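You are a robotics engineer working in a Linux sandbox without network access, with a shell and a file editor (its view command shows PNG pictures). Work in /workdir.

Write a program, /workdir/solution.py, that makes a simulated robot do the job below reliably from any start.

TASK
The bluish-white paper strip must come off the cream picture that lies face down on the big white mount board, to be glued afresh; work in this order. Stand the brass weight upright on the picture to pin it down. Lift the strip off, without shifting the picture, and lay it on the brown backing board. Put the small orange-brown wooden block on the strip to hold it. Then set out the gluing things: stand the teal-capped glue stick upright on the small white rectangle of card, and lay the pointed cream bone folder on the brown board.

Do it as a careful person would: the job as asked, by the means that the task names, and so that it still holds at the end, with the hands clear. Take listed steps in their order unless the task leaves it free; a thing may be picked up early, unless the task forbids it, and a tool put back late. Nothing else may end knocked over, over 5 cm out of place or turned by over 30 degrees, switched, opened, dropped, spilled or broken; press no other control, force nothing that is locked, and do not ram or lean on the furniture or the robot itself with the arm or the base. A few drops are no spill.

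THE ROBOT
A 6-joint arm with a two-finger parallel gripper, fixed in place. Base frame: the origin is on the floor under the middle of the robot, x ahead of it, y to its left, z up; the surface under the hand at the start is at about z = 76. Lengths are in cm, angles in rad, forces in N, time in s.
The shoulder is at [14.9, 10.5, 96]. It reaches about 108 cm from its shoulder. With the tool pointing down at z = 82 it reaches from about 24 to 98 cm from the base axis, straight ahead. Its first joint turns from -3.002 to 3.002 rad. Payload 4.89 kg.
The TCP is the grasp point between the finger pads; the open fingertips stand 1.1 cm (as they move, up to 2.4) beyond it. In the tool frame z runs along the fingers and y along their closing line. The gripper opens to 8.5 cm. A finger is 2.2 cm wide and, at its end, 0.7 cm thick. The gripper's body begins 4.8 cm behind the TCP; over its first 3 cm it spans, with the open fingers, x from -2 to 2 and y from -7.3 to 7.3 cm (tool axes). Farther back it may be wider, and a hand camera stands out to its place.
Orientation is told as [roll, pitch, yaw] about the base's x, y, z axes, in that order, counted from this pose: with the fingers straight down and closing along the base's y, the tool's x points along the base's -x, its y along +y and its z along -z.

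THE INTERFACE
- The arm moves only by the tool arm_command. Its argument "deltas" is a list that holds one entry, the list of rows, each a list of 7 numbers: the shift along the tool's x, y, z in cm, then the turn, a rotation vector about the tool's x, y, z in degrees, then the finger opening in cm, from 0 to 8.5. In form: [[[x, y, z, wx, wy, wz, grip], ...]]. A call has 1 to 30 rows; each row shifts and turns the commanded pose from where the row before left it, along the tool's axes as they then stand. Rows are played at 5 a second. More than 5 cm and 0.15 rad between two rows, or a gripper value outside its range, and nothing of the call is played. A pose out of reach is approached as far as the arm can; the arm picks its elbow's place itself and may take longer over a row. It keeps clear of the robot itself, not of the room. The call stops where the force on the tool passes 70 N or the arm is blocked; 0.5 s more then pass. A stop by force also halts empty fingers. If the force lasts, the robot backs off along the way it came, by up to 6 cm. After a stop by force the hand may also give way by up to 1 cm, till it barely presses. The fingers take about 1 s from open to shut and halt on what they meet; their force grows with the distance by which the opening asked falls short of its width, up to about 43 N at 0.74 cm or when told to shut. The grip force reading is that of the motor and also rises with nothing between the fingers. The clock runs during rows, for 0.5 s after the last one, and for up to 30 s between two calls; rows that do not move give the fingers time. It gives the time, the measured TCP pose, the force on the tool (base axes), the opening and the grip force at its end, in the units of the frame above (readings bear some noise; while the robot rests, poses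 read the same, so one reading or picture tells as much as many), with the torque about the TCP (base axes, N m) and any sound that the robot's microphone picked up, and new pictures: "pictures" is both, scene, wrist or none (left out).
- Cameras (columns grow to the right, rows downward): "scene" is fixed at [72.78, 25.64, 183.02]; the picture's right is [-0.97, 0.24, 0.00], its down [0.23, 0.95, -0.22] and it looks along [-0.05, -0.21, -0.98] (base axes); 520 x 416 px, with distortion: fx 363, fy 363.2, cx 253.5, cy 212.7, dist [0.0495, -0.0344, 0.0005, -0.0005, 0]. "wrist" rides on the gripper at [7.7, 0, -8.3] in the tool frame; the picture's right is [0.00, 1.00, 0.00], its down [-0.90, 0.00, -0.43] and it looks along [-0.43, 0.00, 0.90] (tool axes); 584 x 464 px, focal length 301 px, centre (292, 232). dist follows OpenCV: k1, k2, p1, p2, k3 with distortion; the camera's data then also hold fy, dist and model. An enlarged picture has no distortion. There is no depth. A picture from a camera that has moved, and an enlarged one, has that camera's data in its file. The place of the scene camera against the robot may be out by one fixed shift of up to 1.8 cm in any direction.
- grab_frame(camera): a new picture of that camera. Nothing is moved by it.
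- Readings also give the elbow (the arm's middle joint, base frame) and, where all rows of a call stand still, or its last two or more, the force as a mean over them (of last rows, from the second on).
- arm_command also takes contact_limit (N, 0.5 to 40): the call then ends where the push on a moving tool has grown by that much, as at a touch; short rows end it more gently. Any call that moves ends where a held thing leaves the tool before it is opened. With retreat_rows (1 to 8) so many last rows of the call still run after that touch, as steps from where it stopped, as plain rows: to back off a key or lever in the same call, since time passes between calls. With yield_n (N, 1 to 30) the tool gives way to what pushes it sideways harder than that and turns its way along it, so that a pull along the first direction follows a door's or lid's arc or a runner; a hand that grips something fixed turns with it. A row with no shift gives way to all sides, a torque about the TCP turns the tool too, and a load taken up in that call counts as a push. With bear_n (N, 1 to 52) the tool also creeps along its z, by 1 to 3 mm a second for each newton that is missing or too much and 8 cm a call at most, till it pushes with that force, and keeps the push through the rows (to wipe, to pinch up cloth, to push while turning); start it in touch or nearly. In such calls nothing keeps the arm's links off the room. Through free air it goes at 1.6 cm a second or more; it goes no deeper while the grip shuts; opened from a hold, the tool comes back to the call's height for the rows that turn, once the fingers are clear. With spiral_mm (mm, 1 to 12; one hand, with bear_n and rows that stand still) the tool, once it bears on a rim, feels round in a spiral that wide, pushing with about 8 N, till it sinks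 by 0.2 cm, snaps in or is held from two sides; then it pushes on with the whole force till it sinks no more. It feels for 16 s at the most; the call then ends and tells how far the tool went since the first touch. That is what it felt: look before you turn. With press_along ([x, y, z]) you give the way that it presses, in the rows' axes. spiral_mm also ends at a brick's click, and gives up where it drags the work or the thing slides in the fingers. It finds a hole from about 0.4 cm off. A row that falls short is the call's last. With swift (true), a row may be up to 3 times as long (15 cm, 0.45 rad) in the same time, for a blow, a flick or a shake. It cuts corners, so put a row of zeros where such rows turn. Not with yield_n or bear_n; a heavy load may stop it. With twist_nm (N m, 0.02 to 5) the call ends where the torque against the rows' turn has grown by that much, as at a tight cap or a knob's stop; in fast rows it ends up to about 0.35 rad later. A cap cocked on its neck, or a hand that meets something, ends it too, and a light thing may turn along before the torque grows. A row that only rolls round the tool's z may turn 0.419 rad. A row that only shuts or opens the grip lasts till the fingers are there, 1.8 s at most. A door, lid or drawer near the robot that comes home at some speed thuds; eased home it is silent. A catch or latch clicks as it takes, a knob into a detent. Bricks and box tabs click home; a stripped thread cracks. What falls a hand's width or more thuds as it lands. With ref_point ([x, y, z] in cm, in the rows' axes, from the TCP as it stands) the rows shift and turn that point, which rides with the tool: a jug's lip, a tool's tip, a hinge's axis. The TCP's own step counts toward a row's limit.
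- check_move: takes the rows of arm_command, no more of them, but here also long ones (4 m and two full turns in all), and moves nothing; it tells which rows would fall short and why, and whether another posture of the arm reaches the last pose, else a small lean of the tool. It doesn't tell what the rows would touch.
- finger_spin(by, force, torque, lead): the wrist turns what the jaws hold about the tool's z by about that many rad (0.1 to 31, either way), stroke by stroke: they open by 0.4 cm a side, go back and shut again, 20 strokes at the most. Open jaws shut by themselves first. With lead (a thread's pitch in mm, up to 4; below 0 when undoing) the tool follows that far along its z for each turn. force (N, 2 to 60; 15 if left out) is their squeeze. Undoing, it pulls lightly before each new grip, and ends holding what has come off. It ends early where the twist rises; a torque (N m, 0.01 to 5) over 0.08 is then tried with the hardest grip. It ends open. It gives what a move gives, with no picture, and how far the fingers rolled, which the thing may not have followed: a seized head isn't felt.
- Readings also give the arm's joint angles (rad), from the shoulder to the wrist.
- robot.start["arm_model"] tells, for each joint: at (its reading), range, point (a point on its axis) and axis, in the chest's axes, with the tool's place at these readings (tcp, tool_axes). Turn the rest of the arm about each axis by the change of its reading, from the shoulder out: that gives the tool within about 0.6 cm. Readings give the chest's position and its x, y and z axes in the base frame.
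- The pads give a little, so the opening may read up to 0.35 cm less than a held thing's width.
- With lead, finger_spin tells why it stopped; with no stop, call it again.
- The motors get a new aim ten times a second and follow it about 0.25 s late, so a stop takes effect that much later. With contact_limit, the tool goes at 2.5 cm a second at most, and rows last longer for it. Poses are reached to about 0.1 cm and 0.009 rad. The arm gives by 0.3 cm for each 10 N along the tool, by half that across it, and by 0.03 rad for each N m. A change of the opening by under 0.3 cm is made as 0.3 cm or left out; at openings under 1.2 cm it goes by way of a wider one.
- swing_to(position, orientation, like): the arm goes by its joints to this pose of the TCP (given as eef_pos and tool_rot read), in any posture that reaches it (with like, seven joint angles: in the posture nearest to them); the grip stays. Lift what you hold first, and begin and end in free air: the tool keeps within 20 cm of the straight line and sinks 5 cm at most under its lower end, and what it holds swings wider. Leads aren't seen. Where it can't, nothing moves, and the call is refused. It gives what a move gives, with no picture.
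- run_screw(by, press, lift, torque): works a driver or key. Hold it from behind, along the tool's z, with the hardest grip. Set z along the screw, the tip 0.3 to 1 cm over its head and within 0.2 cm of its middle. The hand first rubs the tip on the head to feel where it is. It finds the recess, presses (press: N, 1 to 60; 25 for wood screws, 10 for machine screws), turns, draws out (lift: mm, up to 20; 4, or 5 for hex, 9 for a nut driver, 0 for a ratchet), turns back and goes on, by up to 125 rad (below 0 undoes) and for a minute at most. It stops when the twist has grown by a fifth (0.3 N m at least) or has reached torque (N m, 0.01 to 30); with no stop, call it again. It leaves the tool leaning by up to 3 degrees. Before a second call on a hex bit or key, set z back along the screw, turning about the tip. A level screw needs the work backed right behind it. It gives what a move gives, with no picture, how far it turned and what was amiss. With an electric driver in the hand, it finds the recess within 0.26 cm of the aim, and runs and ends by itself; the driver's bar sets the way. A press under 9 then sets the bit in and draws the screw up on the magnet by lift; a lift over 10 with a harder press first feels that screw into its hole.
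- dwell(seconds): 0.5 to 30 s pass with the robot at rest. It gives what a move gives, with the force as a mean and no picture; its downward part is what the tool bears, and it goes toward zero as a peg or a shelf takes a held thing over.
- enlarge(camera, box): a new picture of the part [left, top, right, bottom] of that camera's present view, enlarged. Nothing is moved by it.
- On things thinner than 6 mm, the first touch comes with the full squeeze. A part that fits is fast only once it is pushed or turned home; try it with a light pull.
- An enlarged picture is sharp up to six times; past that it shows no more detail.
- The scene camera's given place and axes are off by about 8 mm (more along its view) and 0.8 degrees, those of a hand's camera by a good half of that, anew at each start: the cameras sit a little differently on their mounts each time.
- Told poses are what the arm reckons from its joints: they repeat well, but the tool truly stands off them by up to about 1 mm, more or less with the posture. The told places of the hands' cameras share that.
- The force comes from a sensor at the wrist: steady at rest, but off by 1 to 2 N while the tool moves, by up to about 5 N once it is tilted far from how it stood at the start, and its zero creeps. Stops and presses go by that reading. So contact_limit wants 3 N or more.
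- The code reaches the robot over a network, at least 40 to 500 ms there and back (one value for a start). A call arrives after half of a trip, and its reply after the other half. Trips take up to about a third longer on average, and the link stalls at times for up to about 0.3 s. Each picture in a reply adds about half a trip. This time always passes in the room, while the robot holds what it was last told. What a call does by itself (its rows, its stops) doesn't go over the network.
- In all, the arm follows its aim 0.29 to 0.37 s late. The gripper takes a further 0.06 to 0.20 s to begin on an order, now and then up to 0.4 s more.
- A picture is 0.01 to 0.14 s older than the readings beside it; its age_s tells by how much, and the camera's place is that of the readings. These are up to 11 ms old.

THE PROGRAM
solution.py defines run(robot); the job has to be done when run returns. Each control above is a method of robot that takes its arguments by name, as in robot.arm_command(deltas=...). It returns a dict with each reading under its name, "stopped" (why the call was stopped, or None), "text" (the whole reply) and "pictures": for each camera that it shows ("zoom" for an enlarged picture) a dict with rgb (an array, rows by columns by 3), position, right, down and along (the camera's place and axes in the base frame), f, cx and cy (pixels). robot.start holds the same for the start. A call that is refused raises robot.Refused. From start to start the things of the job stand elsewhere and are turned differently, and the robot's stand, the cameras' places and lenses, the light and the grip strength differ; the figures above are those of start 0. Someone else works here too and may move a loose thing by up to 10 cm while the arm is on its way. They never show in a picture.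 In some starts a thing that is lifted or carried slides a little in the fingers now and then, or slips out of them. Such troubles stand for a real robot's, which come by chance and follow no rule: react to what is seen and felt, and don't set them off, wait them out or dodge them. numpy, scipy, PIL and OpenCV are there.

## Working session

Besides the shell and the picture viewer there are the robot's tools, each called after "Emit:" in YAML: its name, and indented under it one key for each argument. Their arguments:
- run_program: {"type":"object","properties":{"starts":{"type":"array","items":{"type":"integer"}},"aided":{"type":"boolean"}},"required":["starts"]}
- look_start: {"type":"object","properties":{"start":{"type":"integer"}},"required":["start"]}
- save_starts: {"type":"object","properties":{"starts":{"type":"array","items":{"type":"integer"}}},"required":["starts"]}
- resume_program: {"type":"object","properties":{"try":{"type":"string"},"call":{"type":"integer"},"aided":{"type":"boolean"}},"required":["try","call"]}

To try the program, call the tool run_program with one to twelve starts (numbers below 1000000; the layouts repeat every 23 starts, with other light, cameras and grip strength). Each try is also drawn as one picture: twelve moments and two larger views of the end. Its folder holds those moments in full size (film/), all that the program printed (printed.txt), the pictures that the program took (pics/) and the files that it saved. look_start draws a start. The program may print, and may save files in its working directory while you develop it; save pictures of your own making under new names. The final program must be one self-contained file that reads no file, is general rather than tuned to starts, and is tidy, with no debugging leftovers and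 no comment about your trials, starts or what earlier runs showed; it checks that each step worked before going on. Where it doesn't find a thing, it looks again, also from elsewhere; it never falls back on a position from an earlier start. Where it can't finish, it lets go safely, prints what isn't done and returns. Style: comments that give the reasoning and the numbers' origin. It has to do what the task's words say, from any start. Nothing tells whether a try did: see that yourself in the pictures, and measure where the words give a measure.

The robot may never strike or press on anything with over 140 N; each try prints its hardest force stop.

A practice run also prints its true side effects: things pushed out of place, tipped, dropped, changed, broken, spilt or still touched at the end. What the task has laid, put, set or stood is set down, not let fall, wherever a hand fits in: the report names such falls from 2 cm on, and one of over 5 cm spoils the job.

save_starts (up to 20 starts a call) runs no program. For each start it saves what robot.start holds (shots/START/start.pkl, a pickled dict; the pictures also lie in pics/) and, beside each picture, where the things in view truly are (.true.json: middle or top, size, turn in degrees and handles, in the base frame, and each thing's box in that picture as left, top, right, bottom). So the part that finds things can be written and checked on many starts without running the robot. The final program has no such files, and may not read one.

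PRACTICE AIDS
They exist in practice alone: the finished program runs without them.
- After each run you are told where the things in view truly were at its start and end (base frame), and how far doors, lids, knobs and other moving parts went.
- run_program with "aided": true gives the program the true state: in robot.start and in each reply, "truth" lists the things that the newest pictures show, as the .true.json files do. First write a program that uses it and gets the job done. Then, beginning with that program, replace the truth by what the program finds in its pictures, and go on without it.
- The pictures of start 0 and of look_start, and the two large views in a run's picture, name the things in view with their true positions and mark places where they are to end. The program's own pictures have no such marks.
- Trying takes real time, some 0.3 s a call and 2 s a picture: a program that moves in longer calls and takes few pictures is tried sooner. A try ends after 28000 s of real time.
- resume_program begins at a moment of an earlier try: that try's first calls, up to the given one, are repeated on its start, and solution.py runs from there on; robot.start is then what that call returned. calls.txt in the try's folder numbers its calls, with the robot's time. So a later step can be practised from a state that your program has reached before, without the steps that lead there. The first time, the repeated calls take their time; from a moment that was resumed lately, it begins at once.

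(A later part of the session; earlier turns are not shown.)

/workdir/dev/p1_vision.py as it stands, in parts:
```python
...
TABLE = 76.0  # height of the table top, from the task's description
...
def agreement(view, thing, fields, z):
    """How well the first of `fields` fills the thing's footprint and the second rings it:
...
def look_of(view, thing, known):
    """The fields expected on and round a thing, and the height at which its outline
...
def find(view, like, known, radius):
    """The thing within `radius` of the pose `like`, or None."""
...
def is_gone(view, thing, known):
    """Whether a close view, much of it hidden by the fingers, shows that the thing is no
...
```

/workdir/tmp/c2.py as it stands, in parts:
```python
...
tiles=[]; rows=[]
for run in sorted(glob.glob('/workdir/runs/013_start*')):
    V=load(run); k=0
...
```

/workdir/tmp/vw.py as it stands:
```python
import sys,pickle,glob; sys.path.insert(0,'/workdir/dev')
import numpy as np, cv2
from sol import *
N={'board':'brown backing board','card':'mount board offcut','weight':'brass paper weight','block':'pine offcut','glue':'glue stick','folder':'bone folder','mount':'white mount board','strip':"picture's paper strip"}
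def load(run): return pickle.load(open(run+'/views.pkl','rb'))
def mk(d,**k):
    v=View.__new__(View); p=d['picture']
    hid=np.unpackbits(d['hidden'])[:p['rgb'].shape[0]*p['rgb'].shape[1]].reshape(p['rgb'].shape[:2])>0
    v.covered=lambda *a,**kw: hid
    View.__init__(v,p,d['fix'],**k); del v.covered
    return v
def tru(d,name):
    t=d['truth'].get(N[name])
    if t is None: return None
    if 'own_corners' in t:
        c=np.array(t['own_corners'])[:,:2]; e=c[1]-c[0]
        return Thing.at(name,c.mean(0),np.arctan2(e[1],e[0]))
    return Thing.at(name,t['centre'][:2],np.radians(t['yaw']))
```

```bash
                    found |= last.name == wanted
                    if steep and not self.held:
                        self.fresh.add(last.name)
        self.clutter.note(view, self.lying_about())
        return found

    def rise(self, z=HOVER):
        """Go up to at least this height: straight up as far as that is within reach."""
        pose = self.arm.pose
        if pose.p[2] < TABLE + 7.5:
            self.arm.shift_z(TABLE + 8 - pose.p[2])
        if self.arm.pose.p[2] < z - 0.5:
            self.arm.move(self.arm.drawn_in(pose.at_z(z)))

    def stand_over(self, xy, z=SURVEY, turn=0.0):
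        """Bring the camera over a place, with the hand turned by `turn` from the bearing.
        For a far place the tool leans toward it."""
        yaw = self.arm.bearing(xy) + turn
        for lean in (0.0, 0.15, 0.3) if turn == 0 else (0.0,):
            pose = Pose(np.r_[xy - (z - TABLE) * np.tan(lean) * unit(yaw), z], yaw, lean)
            if self.arm.reaches(pose):
                break
        self.rise()
        self.arm.opening = FULLY_OPEN
        self.arm.move(self.arm.drawn_in(pose))

    def guesses(self, name):
        """Where to look for a thing, as (place, turn of the hand, search radius): where it
        was, where the fixed camera shows it (also with the arm drawn aside), and last the
        whole working area. The strip is only sought nearby, as the ruler looks like it."""
        if name in self.known:
            yield from ((self.known[name].xy, turn, MOVED + 4 * abs(turn)) for turn in (0.0, 1.2, -1.2))
        if name == "strip":
            return
        bearing = self.arm.bearing(self.middle)
        for aside in (0.0, -0.9, 0.9):
            if aside:
                self.stand_over(self.arm.pivot + 45 * unit(bearing + aside))
            view = View(self.robot.grab_frame(camera="scene")["pictures"]["scene"], self.fix["scene"])
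            thing = find(view, Thing.at(name, self.middle), self.known, 70)
            if thing is not None:
                yield thing.xy, 0.0, MOVED
        for aside, radius in product((0.0, -0.45, 0.45), (80, 55)):
            yield self.arm.pivot + radius * unit(bearing + aside), 0.0, 30

    def locate(self, name):
        """Find a thing and measure it from above."""
        if name in self.fresh:
            return self.known[name]
        for xy, turn, radius in self.guesses(name):
            self.known[name] = replace(self.known.get(name) or Thing.at(name, xy), xy=xy)
            self.stand_over(xy, turn=turn)
            if not self.snap(name, radius):
                continue
            if np.linalg.norm(self.known[name].xy - xy) > 8:
                self.stand_over(self.known[name].xy, turn=turn)
                if not self.snap(name):
                    continue
            self.fresh.add(name)
            return self.known[name]
        raise Unfinished(f"the {name} is nowhere to be seen")

    def survey(self):
        """Find everything, and calibrate both cameras on the mount board."""
        scene = self.first_view
        mount = find(scene, Thing.at("mount", self.middle), {}, 70)
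        if mount is not None:
            self.known["mount"] = mount
        mount = self.locate("mount")
        # Views from other sides and heights separate the camera's error from the board's place.
        views, mounts = [self.view], [mount]
        for turn, z in ((1.3, SURVEY - 4), (-1.3, SURVEY + 4)):
            self.stand_over(mount.xy, z, turn)
            if self.snap("mount") and np.linalg.norm(self.known["mount"].xy - mount.xy) < 3:
                views.append(self.view)
                mounts.append(self.known["mount"])
        self.table_colour = np.median([view.table_colour for view in views], axis=0)
        # The spreads are the errors stated for the two cameras' mounts.
        self.fix["wrist"], self.known["mount"] = calibrate(views, mounts, 0.5, 0.008)
        mount = find(scene, mount, {}, 6)
        if mount is not None:
            self.fix["scene"], _ = calibrate([scene], [mount], 1.5, 0.012, self.known["mount"])
        for name in ("board", "card", "weight", "block", "glue", "folder"):
            thing = find(scene, Thing.at(name, self.middle), self.known, 70)
            if thing is not None:
                self.known[name] = thing
        self.clutter = Clutter(self.middle)  # drawn anew, now that the cameras are right
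        for view in views:
            self.clutter.note(view, self.lying_about())
        self.known["strip"] = Thing.at("strip", self.known["mount"].xy, self.known["mount"].angle)
        self.locate("strip")
        for name in ("glue", "weight", "block", "folder"):  # the hand has to keep clear of these
            if name not in self.known:
                self.locate(name)

    # ------------------------------------------------------------ planning

    def standing(self, besides):
        """The known things that rise from the table."""
        things = [thing for thing in self.known.values() if thing.name not in FLAT and thing.name != besides]
        return things + ([self.ridge] if self.ridge and besides != "strip" else [])

    def obstacles(self, besides):
        """Points on all that the hand must not touch."""
        rims = self.clutter.rims()
        return np.vstack([at_height(rims, TABLE + h) for h in (0.5, 2.0, CLUTTER)] + [
            at_height(thing.outline(), TABLE + h) for thing in self.standing(besides)
            for h in np.linspace(0.3, thing.height, int(thing.height) + 2)])

    def grasps(self, thing):
        """Ways to take a thing from above, across its width, each with a cost."""
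        opening = min(thing.width + 1.8, FULLY_OPEN)
        # The fingertips stop just over the table. The weight is held by its disc.
        tips, top = (0.4, DISC_HEIGHT) if thing.name == "weight" else (0.15, thing.height)
        yaws = np.arange(24) * np.pi / 12 if thing.is_round else thing.angle + np.array([0, np.pi])
        offsets = (0.0,) if thing.is_round else thing.length * np.array([0, 0.12, -0.12, 0.25, -0.25])
        leans = (0.0, 0.17, -0.17, 0.35, -0.35)
        if thing.name == "glue" and thing.is_round:  # as deep as the pads are long
            tips = thing.height - 3.7
        elif thing.name == "glue":  # a fallen stick: leaning back, so as to lean forward once it stands
            tips, yaws, offsets, leans = 0.3, (thing.angle,), (1.5, 2.5, 0.5), (-0.8, -0.65, -0.95)
        for yaw, offset, lean in product(yaws, offsets, leans):
            z = tips + tip_length(thing.width) * np.cos(lean) + PAD_HALF_WIDTH * abs(np.sin(lean))
            xy = thing.world((offset, 0)) - (z - (tips + top) / 2) * np.tan(lean) * unit(yaw)
            yield Grasp(Pose(np.r_[xy, TABLE + z], yaw, lean), opening,
                        6 * abs(lean - leans[0]) + 0.4 * abs(offset - offsets[0]))

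    def pose_cost(self, pose, opening, obstacles):
        """Infinite if the hand can't get there or comes within 0.3 cm of something (about
        the error of the calibrated camera); else it prefers 2 cm of room and a plain wrist."""
        if not (self.arm.reaches(pose) and self.arm.reaches(pose.at_z(max(pose.p[2] + 2, TABLE + 8)))):
            return np.inf
        near = obstacles[np.linalg.norm(obstacles[:, :2] - pose.p[:2], axis=1) < 20]
        room = pose.clearance(opening, near)
        if room < 0.3:
            return np.inf
        return 2 * max(0.0, 2 - room) ** 2 + 0.2 * abs(wrap(pose.yaw - self.arm.bearing(pose.p)))

    def best_spot(self, thing, grasp, spots, obstacles, limit=np.inf):
        """Of `spots`, pairs of a cost and a place for the thing, the cheapest one under
        `limit` for this grasp. Returns its cost and the hand's pose there, or None."""
        best = None
        for cost, spot in sorted(spots, key=lambda pair: pair[0]):
            if cost >= limit:
                break
            pose = grasp.pose.carried(thing, spot)
            cost += self.pose_cost(pose, grasp.opening, obstacles)
            if cost < limit:
                limit, best = cost, pose
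        return limit, best

    def best_grasp(self, thing, grasps, spots):
        """The cheapest grasp, counting what it leaves possible at the destination, or None."""
        obstacles = self.obstacles(thing.name)
        least = min((cost for cost, _ in spots), default=np.inf)
        rated = [(g.cost + self.pose_cost(g.pose, g.opening, obstacles), g) for g in grasps]
        best, limit = None, np.inf
        for cost, grasp in sorted(rated, key=lambda pair: pair[0]):
            if cost + least >= limit:
                break
            rest, pose = self.best_spot(thing, grasp, spots, obstacles, limit - cost)
            if pose is not None:
                best, limit = grasp, cost + rest
        return best

    # ------------------------------------------------------------ picking and placing

    def approach(self, name, grasps, spots, hover):
        """Hover over a thing, lined up for the best grasp. The thing is measured once more
        from there, and the grasp chosen anew if it has been moved meanwhile."""
        for attempt in range(ATTEMPTS):
            thing = self.locate(name)
            grasp = self.best_grasp(thing, grasps(thing), spots())
            if grasp is None:  # perspective may fake a lack of room, so look from another side
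                self.stand_over(thing.xy, turn=1.2 * (-1) ** attempt)
                self.snap(name)
                continue
            self.arm.move(self.arm.drawn_in(grasp.pose.at_z(hover)))
            self.fresh.discard(name)
            if self.snap(name) and self.known[name].lies_like(thing):
                now = self.known[name]
                grasp.pose = grasp.pose.carried(thing, now)
                if np.isfinite(self.pose_cost(grasp.pose, grasp.opening, self.obstacles(name))):
                    return now, grasp
        raise Unfinished(f"the hand finds no room to take the {name} and set it down")

    def descend(self, pose, gap):
        """Go down to `gap` over a pose. False if something was met on the way."""
        upper = pose.at_z(max(pose.p[2] + gap, TABLE + 8))
        return all(self.arm.move(goal, step=0.5, contact_limit=6) for goal in (upper, pose.shifted(z=gap))
                   if goal.p[2] < self.arm.pose.p[2] - 0.2)

    def close_in(self, thing, grasp):
        """Go down until the fingertips are 1.2 cm over the thing. It may have been moved
        on the way, so make sure that it is still there."""
        self.fresh.clear()
        self.set_down.discard(thing.name)
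        self.arm.fingers(grasp.opening)
        gap = TABLE + thing.height + 1.2 + tip_length(grasp.opening) - grasp.pose.p[2]
        return self.descend(grasp.pose, max(gap, 1.0)) and not is_gone(self.glance(), thing, self.known)

    def holds(self, thing):
        """Whether the fingers are held apart by about the thing's width. The block may lie
        on its side; the strip is two layers, and more would be the picture."""
        least, most = {"block": (thing.height, thing.width), "strip": (0, 0)}.get(thing.name, (thing.width,) * 2)
        return self.arm.grips and least - 0.55 < self.arm.width < most + 0.3

    def pick(self, thing, grasp):
        """Go down round a thing and grip it. Leaves the pose of the grip in `grasp`."""
        arm = self.arm
        if not self.close_in(thing, grasp):
            return False
        if thing.height < 2:
            # A low thing is gripped right over the table, so feel for the table. The
            # fingertips come out as they shut; that and 0.1 cm is left under them.
            lift = tip_length(thing.width) - tip_length(grasp.opening) + 0.1
            if not (self.descend(grasp.pose, 0.7) and arm.touch(1.7)) or arm.pose.p[2] > grasp.pose.p[2] + 0.3:
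                return False
            level = arm.pose.p[2] + lift
            for _ in range(3):  # the first step only takes the push off
                if abs(level - arm.pose.p[2]) > 0.05:
                    arm.shift_z(level - arm.pose.p[2])
        elif not self.descend(grasp.pose, 0.0):
            return False
        if is_gone(self.glance(), thing, self.known):
            return False
        # Asking 0.5 cm under its width squeezes the thin cap with some 25 N instead of 43.
        squeeze = thing.width - 0.5 if thing.name == "glue" else 0.0
        arm.fingers(*np.linspace(grasp.opening, thing.width, 5)[1:], squeeze, squeeze)
        grasp.pose = grasp.pose.at_z(arm.pose.p[2])
        self.held, self.load = thing.name, (thing.solid() - grasp.pose.p) @ grasp.pose.axes
        return self.holds(thing)

    def carry(self, thing, onto, destination):
        """Take the held thing over the pose that `destination()` gives, and look whether
        the thing `onto` is still there. Returns that pose, or None if it didn't get there."""
        for _ in range(ATTEMPTS):
            support, goal = self.known[onto], destination()
            if goal is None:
                break
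            poses = Route(self.arm, self.load, self.clutter, self.standing(thing.name), self.known["mount"]).to(goal)
            lift = self.arm.path(self.arm.pose, poses[0], 0.8)
            arrived = self.arm.follow(lift + poses[1:]) and self.holds(thing)
            self.known[thing.name] = replace(thing, xy=self.arm.pose.p[:2])
            if not arrived:
                break
            if not self.snap(onto) or self.known[onto].lies_like(support):
                return goal
        return None

    def lower(self, pose):
        """Bring the held thing down on its support; the last of the way goes by feel."""
        return not self.descend(pose, 1.2) or self.arm.touch(3.0)

    def let_go(self, opening):
        """Ease the squeeze off before opening, or the thing twists as it comes free."""
        if self.arm.grips:
            self.arm.fingers(*np.repeat(np.clip(self.arm.width + np.array([-0.4, 0, 0.4]), 0, FULLY_OPEN), 2))
        self.arm.fingers(opening, opening)
        self.held = None
        self.rise()

    def abandon(self, opening):
        """After a mishap: whatever is still in the fingers is lowered to rest, then let go."""
        if self.held:
            self.arm.fingers(self.arm.opening)
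            if self.arm.grips:
                self.arm.touch(self.arm.pose.p[2] - TABLE)
        self.let_go(opening)

    def transfer(self, name, onto, spots, in_place):
        """See to it that a thing has been set down at one of `spots()` on the thing `onto`.
        One that has fallen there is taken up again and set down properly."""
        for attempts_left in range(ATTEMPTS, -1, -1):
            self.locate(onto)
            thing = self.locate(name)
            if name in self.set_down and in_place(thing):
                return
            if not attempts_left:
                raise Unfinished(f"the {name} did not get onto the {onto}")
            thing, grasp = self.approach(name, self.grasps, spots, HOVER + 5 * (name == "glue"))
            pose = self.pick(thing, grasp) and self.carry(
                thing, onto, lambda: self.best_spot(thing, grasp, spots(), self.obstacles(name))[1])
            if pose and self.lower(pose) and self.holds(thing):
                self.set_down.add(name)
                self.let_go(grasp.opening)
            else:
                self.abandon(grasp.opening)

    # ------------------------------------------------------------ the weight

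    def picture_spots(self):
        """The picture lies in the middle of the mount board, 16.4 cm wide, with the strip
        along one edge. The weight goes near its middle, 1.2 cm or more from the strip."""
        mount, strip = self.known["mount"], self.known["strip"]
        spots = []
        for u, v in product((0, 2, -2, 4, -4, 6, -6), (0, 0.7, -0.7, 1.5, -1.5, 3, -3)):
            xy = mount.world((u, v))
            gap = -strip.depth(xy) - SIZE["weight"][0] / 2
            if gap > 1.2:
                cost = 0.15 * abs(u) + 0.2 * abs(v) + max(0.0, 2 - gap)
                spots += [(cost, Thing.at("weight", xy, angle)) for angle in np.arange(12) * np.pi / 6]
        return spots

    def on_picture(self, weight):
        # The picture's half sizes are 14.1 and 8.2 cm; the weight's radius is 2.5.
        return (np.all(np.abs(self.known["mount"].local(weight.xy)) < (11.0, 5.2))
                and self.known["strip"].depth(weight.xy) < -2.7)

    def stand_weight(self):
        self.transfer("weight", "mount", self.picture_spots, self.on_picture)

    # ------------------------------------------------------------ the strip

    def pinches(self, strip):
        """The strip lies flat, so it is pinched up from above with the fingers closing
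        along its length, at its middle so that the two halves hang alike."""
        for side, offset in product((1, -1), (0.0, 2.0, -2.0, 4.0, -4.0)):
            p = np.r_[strip.world((offset, 0)), TABLE + strip.height + tip_length(PINCH)]
            yield Grasp(Pose(p, strip.angle + side * np.pi / 2), PINCH, abs(offset))

    def strip_pose(self, strip, grasp):
        """Where to lay the strip: lengthwise on the brown board, leaving the near third
        free for the folder. The paper bends, so the tool may lean to reach a far board."""
        board = self.known["board"]
        away = np.sign(unit(self.arm.bearing(board.xy)) @ board.axes[1])
        obstacles = self.obstacles("strip")
        best, limit = None, np.inf
        for u, v, flip, lean in product((0, 1, -1), (2, 0.5, -1, -2), (0, np.pi), range(-4, 5)):
            spot = replace(strip, xy=board.world((u, away * v)), angle=board.angle + flip)
            pose = replace(grasp.pose.carried(strip, spot), lean=0.09 * lean)
            cost = 0.3 * abs(u) + 0.2 * (2 - v) + abs(lean)
            if cost < limit and self.arm.reaches(pose.at_z(TABLE + STRIP_HANG + CARRY_GAP)):
                cost += self.pose_cost(pose, PINCH, obstacles)
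                if cost < limit:
                    best, limit = pose, cost
        return best

    def pinch(self, strip, grasp):
        """Press the fingertips on the strip and shut them; it buckles up between them.
        With 5 N the pads take the strip along, but not the pinned picture under it."""
        arm = self.arm
        if not (self.close_in(strip, grasp) and arm.touch(2.2)):
            return False
        arm.fingers(*[PINCH] * 4, bear_n=5)
        arm.fingers(*np.arange(PINCH - 0.5, 0, -0.5), 0, 0, 0, bear_n=5)
        arm.fingers(0)
        hanging = product(np.linspace(-1, 1, 5), np.linspace(-1, 1, 25))
        self.held = "strip"
        self.load = np.array([(u * strip.width / 2, v * STRIP_SPREAD, STRIP_HANG * abs(v)) for u, v in hanging])
        return self.holds(strip)

    def lay(self, strip, pose):
        """Lower the hanging strip so that its ends slide outward. The fingers open with a
        light push on it, which draws the fold flat again as far as it will go."""
        arm = self.arm
        if arm.move(pose.shifted(z=1.2), step=0.8):
            arm.touch(2.5)
        if not self.holds(strip):
            return False
        arm.fingers(0, 0, 0, bear_n=3)
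        arm.fingers(*np.linspace(1.3, PINCH, 7), bear_n=3)
        self.known["strip"] = Thing("strip", arm.pose.p[:2], pose.yaw + np.pi / 2, LAID_LENGTH, *SIZE["strip"][1:])
        self.ridge = Thing("ridge", arm.pose.p[:2], pose.yaw + np.pi / 2, *RIDGE)
        return True

    def on_board(self, thing):
        return self.known["board"].depth(thing.outline()).min() > -0.5

    def move_strip(self):
        for attempts_left in range(ATTEMPTS, -1, -1):
            self.locate("board")
            strip = self.locate("strip")
            if "strip" in self.set_down and self.on_board(strip):
                return
            if not attempts_left:
                raise Unfinished("the strip did not get onto the brown board")
            strip, grasp = self.approach("strip", self.pinches, lambda: [(0.0, self.known["strip"])], HOVER + 4)
            if self.strip_pose(strip, grasp) is None:
                raise Unfinished("the brown board is out of reach")
            pose = self.pinch(strip, grasp) and self.carry(strip, "board", lambda: self.strip_pose(strip, grasp))
            if pose and self.lay(strip, pose):
                self.set_down.add("strip")
                self.let_go(PINCH)
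            else:
                self.abandon(PINCH)

    # ------------------------------------------------------------ block, glue stick, folder

    def strip_spots(self):
        """Flat parts of the strip, clear of its fold. Lengthwise the block rests on it
        entirely; crosswise is for when reach demands it."""
        strip = self.known["strip"]
        ridge = strip.local(self.ridge.xy)[0]
        spots = []
        for u, turn in product(np.arange(-10, 10.1, 0.5), np.radians([0, 20, -20, 45, -45, 90])):
            reach = SIZE["block"][0] / 2 * np.cos(turn) + SIZE["block"][1] / 2 * abs(np.sin(turn))
            if abs(u - ridge) - reach > 2.8 and abs(u) + reach < strip.length / 2 - 0.8:
                cost = 0.1 * abs(u) + 2.5 * abs(np.sin(turn))
                spots += [(cost, Thing.at("block", strip.world((u, 0)), strip.angle + turn + flip))
                          for flip in (0, np.pi)]
        return spots

    def on_strip(self, block):
        return self.known["strip"].depth(block.xy) > 1.0

    def put_block(self):
        self.transfer("block", "strip", self.strip_spots, self.on_strip)

    def card_spots(self):
        """The card's middle, or a little along it if that gives the hand more room for
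        taking the folder afterwards."""
        card, folder = self.known["card"], self.known["folder"]
        spots = []
        for u in (0, 2, -2, 4, -4):
            xy = card.world((u, 0))
            cost = 0.2 * abs(u) + 0.5 * max(0.0, 10 - np.linalg.norm(xy - folder.xy))
            spots += [(cost, Thing.at("glue", xy, angle)) for angle in np.arange(12) * np.pi / 6]
        return spots

    def on_card(self, glue):
        return glue.is_round and self.known["card"].depth(glue.xy) > glue.width / 2 + 0.3

    def stand_glue(self):
        self.transfer("glue", "card", self.card_spots, self.on_card)

    def board_spots(self):
        """Places on the brown board with room both from its edges and from the strip."""
        board, strip = self.known["board"], self.known["strip"]
        spots = []
        for u, v, turn in product(np.arange(-10, 10.1, 2), np.arange(-9.5, 10, 0.5), (0, 0.3, -0.3, 0.7, -0.7)):
            spot = Thing.at("folder", board.world((u, v)), board.angle + turn)
            outline = spot.outline()
            room = min(board.depth(outline).min(), -strip.depth(outline).max())
            if room > 0.7:
                cost = max(0.0, 3 - room) + 0.03 * abs(u) + abs(turn)
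                spots += [(cost, spot), (cost, replace(spot, angle=spot.angle + np.pi))]
        return spots

    def lay_folder(self):
        self.transfer("folder", "board", self.board_spots, self.on_board)


def run(robot):
    job = Job(robot)
    steps = {"stand the weight on the picture": job.stand_weight,
             "lay the strip on the brown board": job.move_strip,
             "put the block on the strip": job.put_block,
             "stand the glue stick on the card": job.stand_glue,
             "lay the bone folder on the brown board": job.lay_folder}
    undone, current = list(steps), None
    try:
        job.survey()
        # A step that already holds only looks, so the second round is the final check.
        for current in 2 * list(steps):
            steps[current]()
            undone = [text for text in undone if text != current]
        current = None
    except (Unfinished, robot.Refused) as trouble:
        print(f"Stopped: {trouble}. Not done:", "; ".join(text for text in steps if text in undone + [current]))
        job.abandon(job.arm.opening if not job.held else min(job.arm.width + 2, FULLY_OPEN))
    job.rise(SURVEY)
E
cat > dev/hook.py <<'E'


# ---- development only
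import pickle as _pk, time as _tm
_N={'board':'brown backing board','card':'mount board offcut','weight':'brass paper weight','block':'pine offcut','glue':'glue stick','folder':'bone folder','mount':'white mount board','strip':"picture's paper strip"}
_T={}; _LOG=open('log.txt','w'); _V=[]; _C={}; _E=[]; _S={}
def _p(*a): print(*a,file=_LOG,flush=True)
def _r(x): return np.round(np.array(x,float),2).tolist()
class _Spy:
    def __init__(s,r):
        s._r=r; s.start=r.start; s.Refused=r.Refused; s.n=0
        for t in r.start.get('truth') or []: _T[t['name']]=t
    def __getattr__(s,k):
        f=getattr(s._r,k)
        def g(**kw):
            rep=f(**kw); s.n+=1
            for t in rep.get('truth') or []:
                o=_T.get(t['name']); _T[t['name']]=t
                if o and t['name']=='watercolour picture' and np.abs(np.array(o['own_corners'])-t['own_corners']).max()>0.15: _p('      picture moved',t['own_corners'][::2]); _E.append('picmove')
                if o and 'tilt' in t and (np.abs(np.array(o['centre'])-t['centre']).max()>0.15 or o.get('tilt')!=t['tilt']):
                    _p('      T',t['name'],t['centre'],t.get('yaw'),'tilt',t['tilt'])
                    if t['name'] not in _N.values() and 'tape' not in t['name']: _E.append('moved:'+t['name'])
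                if o and t['name']==_N['strip'] and np.abs(np.array(o['own_corners'])-t['own_corners']).max()>0.25: _p('      T strip',t['centre'],t['own_corners'][::2],'top',t['top_z'],t['lies_open'])
            if k=='arm_command':
                _p('   #%d t%.0f n%d'%(s.n,rep['t'],len(kw['deltas'][0])),rep['eef_pos'],_r(rep['tool_rot']),'F',rep['ft_force'],'w',rep['width'],'gf',rep['gripper_force'],{a:b for a,b in kw.items() if a not in('deltas','pictures')} or '',(rep['stopped'] or '')[:50],rep.get('sound',''))
                if rep['stopped'] and 'changed by as much' not in rep['stopped']: _E.append('#%d %s'%(s.n,rep['stopped'][:45]))
            s.last=rep; _S['n']=s.n
            return rep
        return g
def _wrapm(name,after=None,cls=Job,quiet=False):
    f=getattr(cls,name)
    def g(self,*a,**k):
        if not quiet: _p(name,*[x if isinstance(x,str) else '' for x in a])
        t0=_tm.process_time()
        r=f(self,*a,**k)
        if after: after(self,r,a)
        return r
    setattr(cls,name,g)
def _glance(self,r,a):
    _V.append(dict(picture=self.view.picture,hidden=np.packbits(self.view.hidden),fix=self.fix['wrist'].copy(),truth=dict(_T),known={n:dict(t.__dict__) for n,t in self.known.items()},held=self.held,colour=self.table_colour,call=_S['n'],
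        state=_pk.dumps({k:(v if k not in('known','ridge') else ({n:t.__dict__ for n,t in v.items()} if k=='known' else v and v.__dict__)) for k,v in self.__dict__.items() if k in('fix','table_colour','known','held','load','set_down','ridge')}),taken=np.packbits(self.clutter.taken),seenmap=np.packbits(self.clutter.seen),middle=self.middle))
    _S['old']={n:t for n,t in self.known.items()}
def _snap(self,found,a):
    out=[]
    for n,t in sorted(self.known.items()):
        if t is _S['old'][n]: continue
        e=''
        if _N[n] in _T:
            d=np.linalg.norm(t.xy-_T[_N[n]]['centre'][:2]); e='e%.2f'%d
            if d>1.0 and len(_V)>3: _E.append('v%d %s e%.1f'%(len(_V)-1,n,d))
        out.append('%s(%.1f,%.1f)%s %s'%(n,*t.xy,'LYING' if n=='glue' and not t.is_round else '',e))
    if not found and not self.held: _E.append('v%d no %s'%(len(_V)-1,a[0]))
    _p('  view',len(_V)-1,a[0],found,'|'.join(out))
_wrapm('glance',_glance,quiet=True)
_wrapm('snap',_snap,quiet=True)
_wrapm('survey',lambda s,r,a:_p('  fix',_r(s.fix['wrist'][:3]),_r(np.degrees(s.fix['wrist'][3:])),_r(s.fix['scene'][:3])))
def _bg(s,g,a):
    if g is None: _E.append('nograsp '+a[0].name); return _p('  no grasp')
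    _p('  grasp',_r(g.pose.p),'yaw %.2f lean %.2f cost %.2f'%(g.pose.yaw,g.pose.lean,g.cost),'room %.1f'%g.pose.clearance(g.opening,s.obstacles(a[0].name)))
_wrapm('best_grasp',_bg,quiet=True)
def _rt(s,poses,a):
    h=[p.p[2]+(s.body@p.axes.T)[:,2].min()-TABLE for p in poses]
    _p('  route',len(poses),'h',' '.join('%.0f'%x for x in h)); _C.setdefault('h',[]).append(round(float(max(h)),1))
_wrapm('to',_rt,cls=Route,quiet=True)
_ig=is_gone
def is_gone(view,thing,known):
    r=_ig(view,thing,known)
    _p('  view',len(_V)-1,'gone?',thing.name,r,'' if thing.name=='glue' else _r(agreement(view,thing,*look_of(view,thing,known))))
    if r: _E.append('v%d gone %s'%(len(_V)-1,thing.name))
    return r
def _cnt(n):
    def f(s,r,a):
        k=a[0].name; _C[k]=_C.get(k,'')+(n[0].upper() if r else n[0])
    return f
for _n in ('pick','pinch','carry','lay'): _wrapm(_n,_cnt(_n))
for _n in ('let_go','abandon','stand_weight','move_strip','put_block','stand_glue','lay_folder'): _wrapm(_n)
_run=run
def run(robot):
    try: _run(_Spy(robot))
    finally:
        _pk.dump(_V,open('views.pkl','wb')); print(_C,_E)
E
./build.sh; python3 -m pyflakes dev/sol.py 2>/dev/null; cat tmp/t1.py
```

```text
import sys,time; sys.path.insert(0,'tmp'); sys.path.insert(0,'dev')
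from tab import truth
import pickle,json
from p1_vision import *
N={'board':'brown backing board','card':'mount board offcut','weight':'brass paper weight','block':'pine offcut','glue':'glue stick','folder':'bone folder','mount':'watercolour picture'}
from collections import defaultdict
S=defaultdict(list)
for s in range(int(sys.argv[1]),int(sys.argv[2])):
    d=pickle.load(open(f'shots/{s}/start.pkl','rb')); T=truth(s%23); t0=time.time()
    v=View(d['pictures']['scene'],np.zeros(6)); known={}
    c=v.ground(v.matrix[:2,2],TABLE)[0]
    for n in ('mount','board','card','weight','block','glue','folder'):
        t=find(v,n,known,c,70); known[n]=t
        e=np.linalg.norm(t.xy-T[N[n]]['centre'][:2]) if t else -1
        if e>5 or e<0: print(s,n,'err %.1f'%e,getattr(t,'score',0))
        else: S[n].append((e,getattr(t,'score',0)))
print(time.time()-t0)
for n in S: a=np.array(S[n]); print(n,len(a),'err',np.percentile(a[:,0],[50,100]).round(1),'score',np.sort(a[:,1])[[0,1,2,5,len(a)//2]].round(2))
```

```bash
cd /workdir && sed -i "s/t=find(v,n,known,c,70); known\[n\]=t/t=find(v,Thing.at(n,c),known,70)\n        if t: known[n]=t; t.score=0 if n=='glue' else agreement(v,t,*look_of(v,t,known))[0]/" tmp/t1.py && nproc && (python3 tmp/t1.py 0 40 > tmp/o1.txt & python3 tmp/t1.py 40 80 > tmp/o2.txt; wait; cat tmp/o1.txt tmp/o2.txt)
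cat > tmp/c3.py <<'E'
from vw import *
from collections import defaultdict
S=defaultdict(list)
for run in sorted(glob.glob('/workdir/runs/013_start*')):
    V=load(run); col=np.median([mk(d).table_colour for d in V[:3]],axis=0)
    for i,d in enumerate(V[3:],3):
        v=mk(d,table_colour=col); known={n:tru(d,n) for n in N if tru(d,n) is not None}
        if 'mount' not in known: known['mount']=tru(V[2],'mount')
        for n,t in known.items():
            if d['held'] and d['held'][0]==n: continue
            if np.linalg.norm(t.xy-v.position[:2])>0.7*(v.position[2]-TABLE): continue
            like=replace(t,xy=t.xy+[4,-3],angle=t.angle+0.3)
            f=find(v,like,known,13)
            e=np.linalg.norm(f.xy-t.xy) if f else -1
            g=is_gone(v,t,known); g2=is_gone(v,like,known)
            if e<0 or e>0.8 or (n=='glue' and not f.is_round) or g: print(run[-6:],i,n,'%.2f'%e,f and f.length,'gone' if g else '',np.round(agreement(v,t,*look_of(v,t,known)),2) if n!='glue' else '')
            if e>=0: S[n].append(e)
for n in S: print(n,len(S[n]),np.percentile(S[n],[50,90,100]).round(2))
E
cd tmp && python3 c3.py
```

```text
2
23 card err -1.0 0
3.204685926437378
mount 40 err [1.9 3.7] score [0.89 0.9  0.92 0.94 0.97]
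board 40 err [1.8 4.2] score [0.83 0.84 0.9  0.94 0.97]
card 39 err [1.6 4. ] score [0.82 0.86 0.89 0.95 0.97]
weight 40 err [1.7 3.8] score [0.59 0.68 0.69 0.76 0.87]
block 40 err [1.6 3.8] score [0.72 0.74 0.75 0.79 0.82]
glue 40 err [1.6 3.8] score [0. 0. 0. 0. 0.]
folder 40 err [1.7 3.8] score [0.78 0.79 0.79 0.8  0.83]
2.885194778442383
mount 40 err [1.8 3.3] score [0.6  0.87 0.92 0.93 0.97]
board 40 err [1.9 3.5] score [0.75 0.82 0.84 0.93 0.96]
card 40 err [1.8 3.3] score [0.9  0.9  0.94 0.96 0.97]
weight 40 err [1.8 3.4] score [0.73 0.73 0.74 0.77 0.87]
block 40 err [1.9 3.2] score [0.59 0.68 0.71 0.75 0.83]
glue 40 err [1.8 3.2] score [0. 0. 0. 0. 0.]
folder 40 err [1.8 3.5] score [0.79 0.79 0.79 0.8  0.83]
start1 3 card -1.00 None  [-1.  0.]
start1 3 weight -1.00 None  [-1.  0.]
start1 3 block -1.00 None  [-1.  0.]
start1 3 glue -1.00 None  
start1 3 folder -1.00 None  [0.89 0.53]
start1 5 glue -1.00 None  
start1 9 card -1.00 None  [-1.  0.]
start1 9 block -1.00 None  [-1.  0.]
start1 9 glue -1.00 None  
start1 9 folder -1.00 None  [0.89 0.51]
start1 10 card -1.00 None  [-1.  0.]
start1 10 block -1.00 None  [-1.  0.]
start1 10 glue -1.00 None  
start1 10 folder -1.00 None  [-1.  0.]
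start1 11 board -1.00 None  [0.98 0.33]
start1 12 strip 1.07 29.7  [0.92 1.  ]
start1 13 card 0.09 17.0 gone [0.04 1.  ]
start1 15 strip -1.00 None  [0.87 0.28]
start1 16 strip 1.06 29.7  [0.92 0.9 ]
start1 17 strip 1.08 29.7  [0.78 1.  ]
start1 18 card 0.10 17.0 gone [0.1 1. ]
start1 19 card 0.16 17.0 gone [0.09 1.  ]
start1 21 card 0.12 17.0 gone [0.15 0.63]
start1 22 card 0.09 17.0 gone [-0.03  1.  ]
start1 23 card 0.13 17.0 gone [-0.04  0.82]
start1 24 card 0.10 17.0 gone [0.04 1.  ]
start1 25 card 0.14 17.0 gone [-0.04  0.82]
start1 26 card 0.09 17.0 gone [0.04 1.  ]
start1 27 card 0.14 17.0 gone [0.06 0.82]
start1 28 card 0.11 17.0 gone [0.11 0.98]
start1 30 board -1.00 None  [0.72 0.33]
start1 30 strip 2.24 29.7  [0.78 0.57]
start1 31 strip 1.05 29.7  [0.69 0.55]
start1 32 strip 0.94 29.7  [0.73 1.  ]
start1 35 strip 1.04 29.7  [0.73 1.  ]
start1 36 card -1.00 None  [-0.03  0.04]
start1 36 glue -1.00 None  
start1 37 card 0.05 17.0 gone [0.15 1.  ]
start1 38 strip 0.95 29.7  [0.71 1.  ]
start2 3 glue -1.00 None  
start2 4 glue -1.00 None  
start2 6 block -1.00 None  [-1.  0.]
start2 6 folder -1.00 None  [-1.  0.]
start2 6 mount -1.00 None  [0.99 0.39]
start2 7 block -1.00 None  [0.94 0.07]
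start2 7 glue -1.00 None  
start2 8 block -1.00 None  [-1.  0.]
start2 10 glue -1.00 None  
start2 12 board -1.00 None  [0.97 0.28]
start2 13 strip 1.07 29.7  [0.86 1.  ]
start2 14 card -1.00 None gone [-0.    0.25]
start2 14 glue -1.00 None  
start2 15 glue -1.00 None  
start2 15 folder 1.11 15.1  [0.85 0.93]
start2 16 board -1.00 None  [0.9  0.45]
start2 16 strip -1.00 None  [0.84 0.26]
start2 17 strip 1.07 29.7  [0.87 0.85]
start2 18 strip 1.09 29.7  [0.73 1.  ]
start2 19 card 0.09 17.0 gone [0.19 1.  ]
start2 19 glue -1.00 None  
start2 20 card 0.10 17.0 gone [0.19 1.  ]
start2 22 card 0.10 17.0 gone [0.1  0.55]
start2 23 card 0.09 17.0 gone [0.03 1.  ]
start2 24 card -1.00 None  [0.   0.09]
start2 24 glue -1.00 None  
start2 26 board -1.00 None  [0.74 0.28]
start2 26 strip -1.00 None  [0.69 0.35]
start2 27 strip 1.07 29.7  [0.67 0.54]
start2 28 strip 1.09 29.7  [0.71 0.96]
start3 3 folder -1.00 None  [-1.  0.]
start3 5 glue -1.00 None  
start3 6 glue -1.00 None  
start3 6 folder -1.00 None  [-1.  0.]
start3 6 strip -1.00 None  [0.48 0.89]
start3 7 glue -1.00 None  
start3 7 folder -1.00 None  [0.17 0.02]
start3 7 strip -1.00 None  [0.46 0.96]
start3 9 folder -1.00 None  [0.28 0.03]
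start3 11 folder -1.00 None  [0.28 0.02]
start3 13 folder -1.00 None  [0.41 0.01]
start3 15 folder -1.00 None  [0.28 0.03]
start3 17 folder -1.00 None  [0.19 0.01]
start4 3 glue -1.00 None  
start4 4 mount -1.00 None  [0.96 0.43]
start4 4 strip 2.61 29.7  [0.93 0.6 ]
start4 6 strip -1.00 None  [0.88 0.33]
start4 9 glue -1.00 None  
start4 11 board -1.00 None  [0.96 0.43]
start4 13 weight -1.00 None  [-1.  0.]
start4 13 mount -1.00 None  [0.78 0.06]
start4 15 board -1.00 None  [0.84 0.35]
start4 15 strip -1.00 None  [0.98 0.3 ]
start4 16 strip 1.01 29.7  [0.85 0.81]
start4 17 board -1.00 None  [0.9  0.41]
start4 17 strip -1.00 None  [0.85 0.26]
start4 19 strip 1.05 29.7  [0.72 0.84]
start4 20 card 0.26 17.0 gone [0.18 1.  ]
start4 21 weight -1.00 None  [-1.  0.]
start4 21 mount -1.00 None  [0.97 0.32]
start4 22 weight -1.00 None  [-1.  0.]
start4 22 mount -1.00 None  [0.97 0.24]
start4 23 card 0.21 17.0 gone [0.1  0.72]
start4 23 folder -1.00 None  [-1.  0.]
start4 24 card 0.24 17.0 gone [0.1 1. ]
start4 25 weight -1.00 None  [-1.  0.]
start4 25 mount -1.00 None  [0.97 0.31]
start4 26 card 0.27 17.0 gone [0.21 0.39]
start4 26 glue -1.00 None  
start4 27 board -1.00 None  [0.71 0.29]
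start4 27 strip 1.96 29.7  [0.74 0.53]
start4 28 strip -1.00 None  [0.65 0.38]
start4 29 board -1.00 None  [0.7  0.34]
start4 29 strip -1.00 None  [0.74 0.44]
start4 30 strip -1.00 None  [0.65 0.38]
start5 3 card -1.00 None  [0.   0.03]
start5 3 weight -1.00 None  [-1.  0.]
start5 3 block -1.00 None  [-1.  0.]
start5 3 glue -1.00 None  
start5 9 folder 1.50 15.1  [0.83 0.43]
start5 11 card -1.00 None  [0.   0.02]
start5 11 block -1.00 None  [-1.  0.]
start5 11 glue -1.00 None  
start5 12 block -1.00 None  [-1.  0.]
start5 12 glue -1.00 None  
start5 13 board -1.00 None  [0.98 0.34]
start5 15 card 0.29 17.0 gone [0.2 1. ]
start5 16 glue -1.00 None  
start5 18 strip 1.00 29.7  [0.87 1.  ]
start5 20 strip -1.00 None  [0.88 0.32]
start5 22 strip 1.06 29.7  [0.77 0.84]
start5 23 card 0.08 17.0 gone [0.2 1. ]
start5 24 card 0.19 17.0 gone [0.21 1.  ]
start5 25 card 0.18 17.0 gone [0.2 1. ]
start5 26 card 0.11 17.0 gone [0.12 0.57]
start5 27 card 0.10 17.0 gone [0.07 1.  ]
start5 28 card -1.00 None gone [0.14 0.38]
start5 28 glue -1.00 None  
start5 30 board -1.00 None  [0.68 0.25]
start5 30 strip 1.09 29.7  [0.76 0.54]
start5 31 block -1.00 None  [0.83 0.38]
start5 31 strip -1.00 None  [0.67 0.42]
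start6 3 strip 16.52 29.7  [-1.  0.]
start6 4 card 0.19 17.0 gone [0.14 1.  ]
start6 4 mount -1.00 None  [0.96 0.17]
start6 4 strip -1.00 None  [0.96 0.35]
start6 6 card 0.20 17.0 gone [0.14 1.  ]
start6 6 mount -1.00 None  [0.96 0.15]
start6 6 strip -1.00 None  [0.96 0.28]
start6 7 mount -1.00 None  [0.93 0.2 ]
start6 7 strip -1.00 None  [0.94 0.4 ]
start6 9 strip -1.00 None  [0.97 0.37]
start6 14 card -1.00 None  [-1.  0.]
start6 15 strip 16.55 29.7  [-1.  0.]
start6 16 card -1.00 None  [-1.  0.]
start6 17 strip 16.53 29.7  [-1.  0.]
start6 18 card -1.00 None  [-1.  0.]
start6 19 strip 16.57 29.7  [-1.  0.]
start6 20 card -1.00 None  [-1.  0.]
start6 21 strip 16.56 29.7  [-1.  0.]
start6 22 card -1.00 None  [-1.  0.]
start7 3 card -1.00 None gone [-0.21  0.24]
start7 3 glue -1.00 None  
start7 8 glue -1.00 None  
start7 9 glue -1.00 None  
start7 9 folder -1.00 None  [1.   0.03]
start7 11 card -1.00 None gone [-0.14  0.3 ]
start7 11 glue -1.00 None  
start7 12 card -1.00 None  [0.53 0.01]
start7 12 folder -1.00 None  [0.87 0.41]
start7 13 board -1.00 None  [0.97 0.44]
start7 15 card 0.07 17.0 gone [0.08 1.  ]
start7 17 board -1.00 None  [0.9  0.43]
start7 17 strip -1.00 None  [0.86 0.24]
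start7 18 strip 1.00 29.7  [0.9  0.83]
start7 19 board -1.00 None  [0.84 0.36]
start7 19 strip -1.00 None  [0.98 0.29]
start7 20 strip 1.00 29.7  [0.9  0.84]
start7 22 card 0.06 17.0 gone [0.1 1. ]
start7 23 card 0.17 17.0 gone [0.01 0.72]
start7 25 card 0.02 17.0 gone [0.13 0.62]
start7 26 card 0.05 17.0 gone [-0.06  1.  ]
start7 27 card 0.15 17.0 gone [-0.02  0.67]
start7 28 card 0.12 17.0 gone [-0.02  1.  ]
start7 29 board -1.00 None  [0.68 0.29]
start7 29 strip 6.58 29.7  [0.79 0.53]
start7 30 strip 0.98 29.7  [0.72 0.55]
start8 4 mount -1.00 None  [0.98 0.09]
start8 4 strip -1.00 None  [0.96 0.15]
start8 5 glue -1.00 None  
start8 6 strip -1.00 None  [0.98 0.41]
start8 10 card -1.00 None  [-1.  0.]
start8 10 block -1.00 None  [0.78 0.18]
start8 12 card -1.00 None  [-1.  0.]
start8 12 block -1.00 None  [0.76 0.12]
start8 14 card -1.00 None  [-1.  0.]
start8 14 block -1.00 None  [0.78 0.19]
start8 16 card -1.00 None  [-1.  0.]
start8 16 block -1.00 None  [0.69 0.13]
start8 18 card -1.00 None  [-1.  0.]
start8 18 block -1.00 None  [0.69 0.13]
mount 33 [0.11 0.22 0.23]
strip 68 [ 0.28  2.35 16.57]
weight 43 [0.17 0.25 0.33]
block 55 [0.18 0.34 0.42]
glue 45 [0.17 0.34 0.63]
board 41 [0.12 0.21 0.25]
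card 35 [0.11 0.23 0.29]
folder 69 [0.19 0.29 1.5 ]
```

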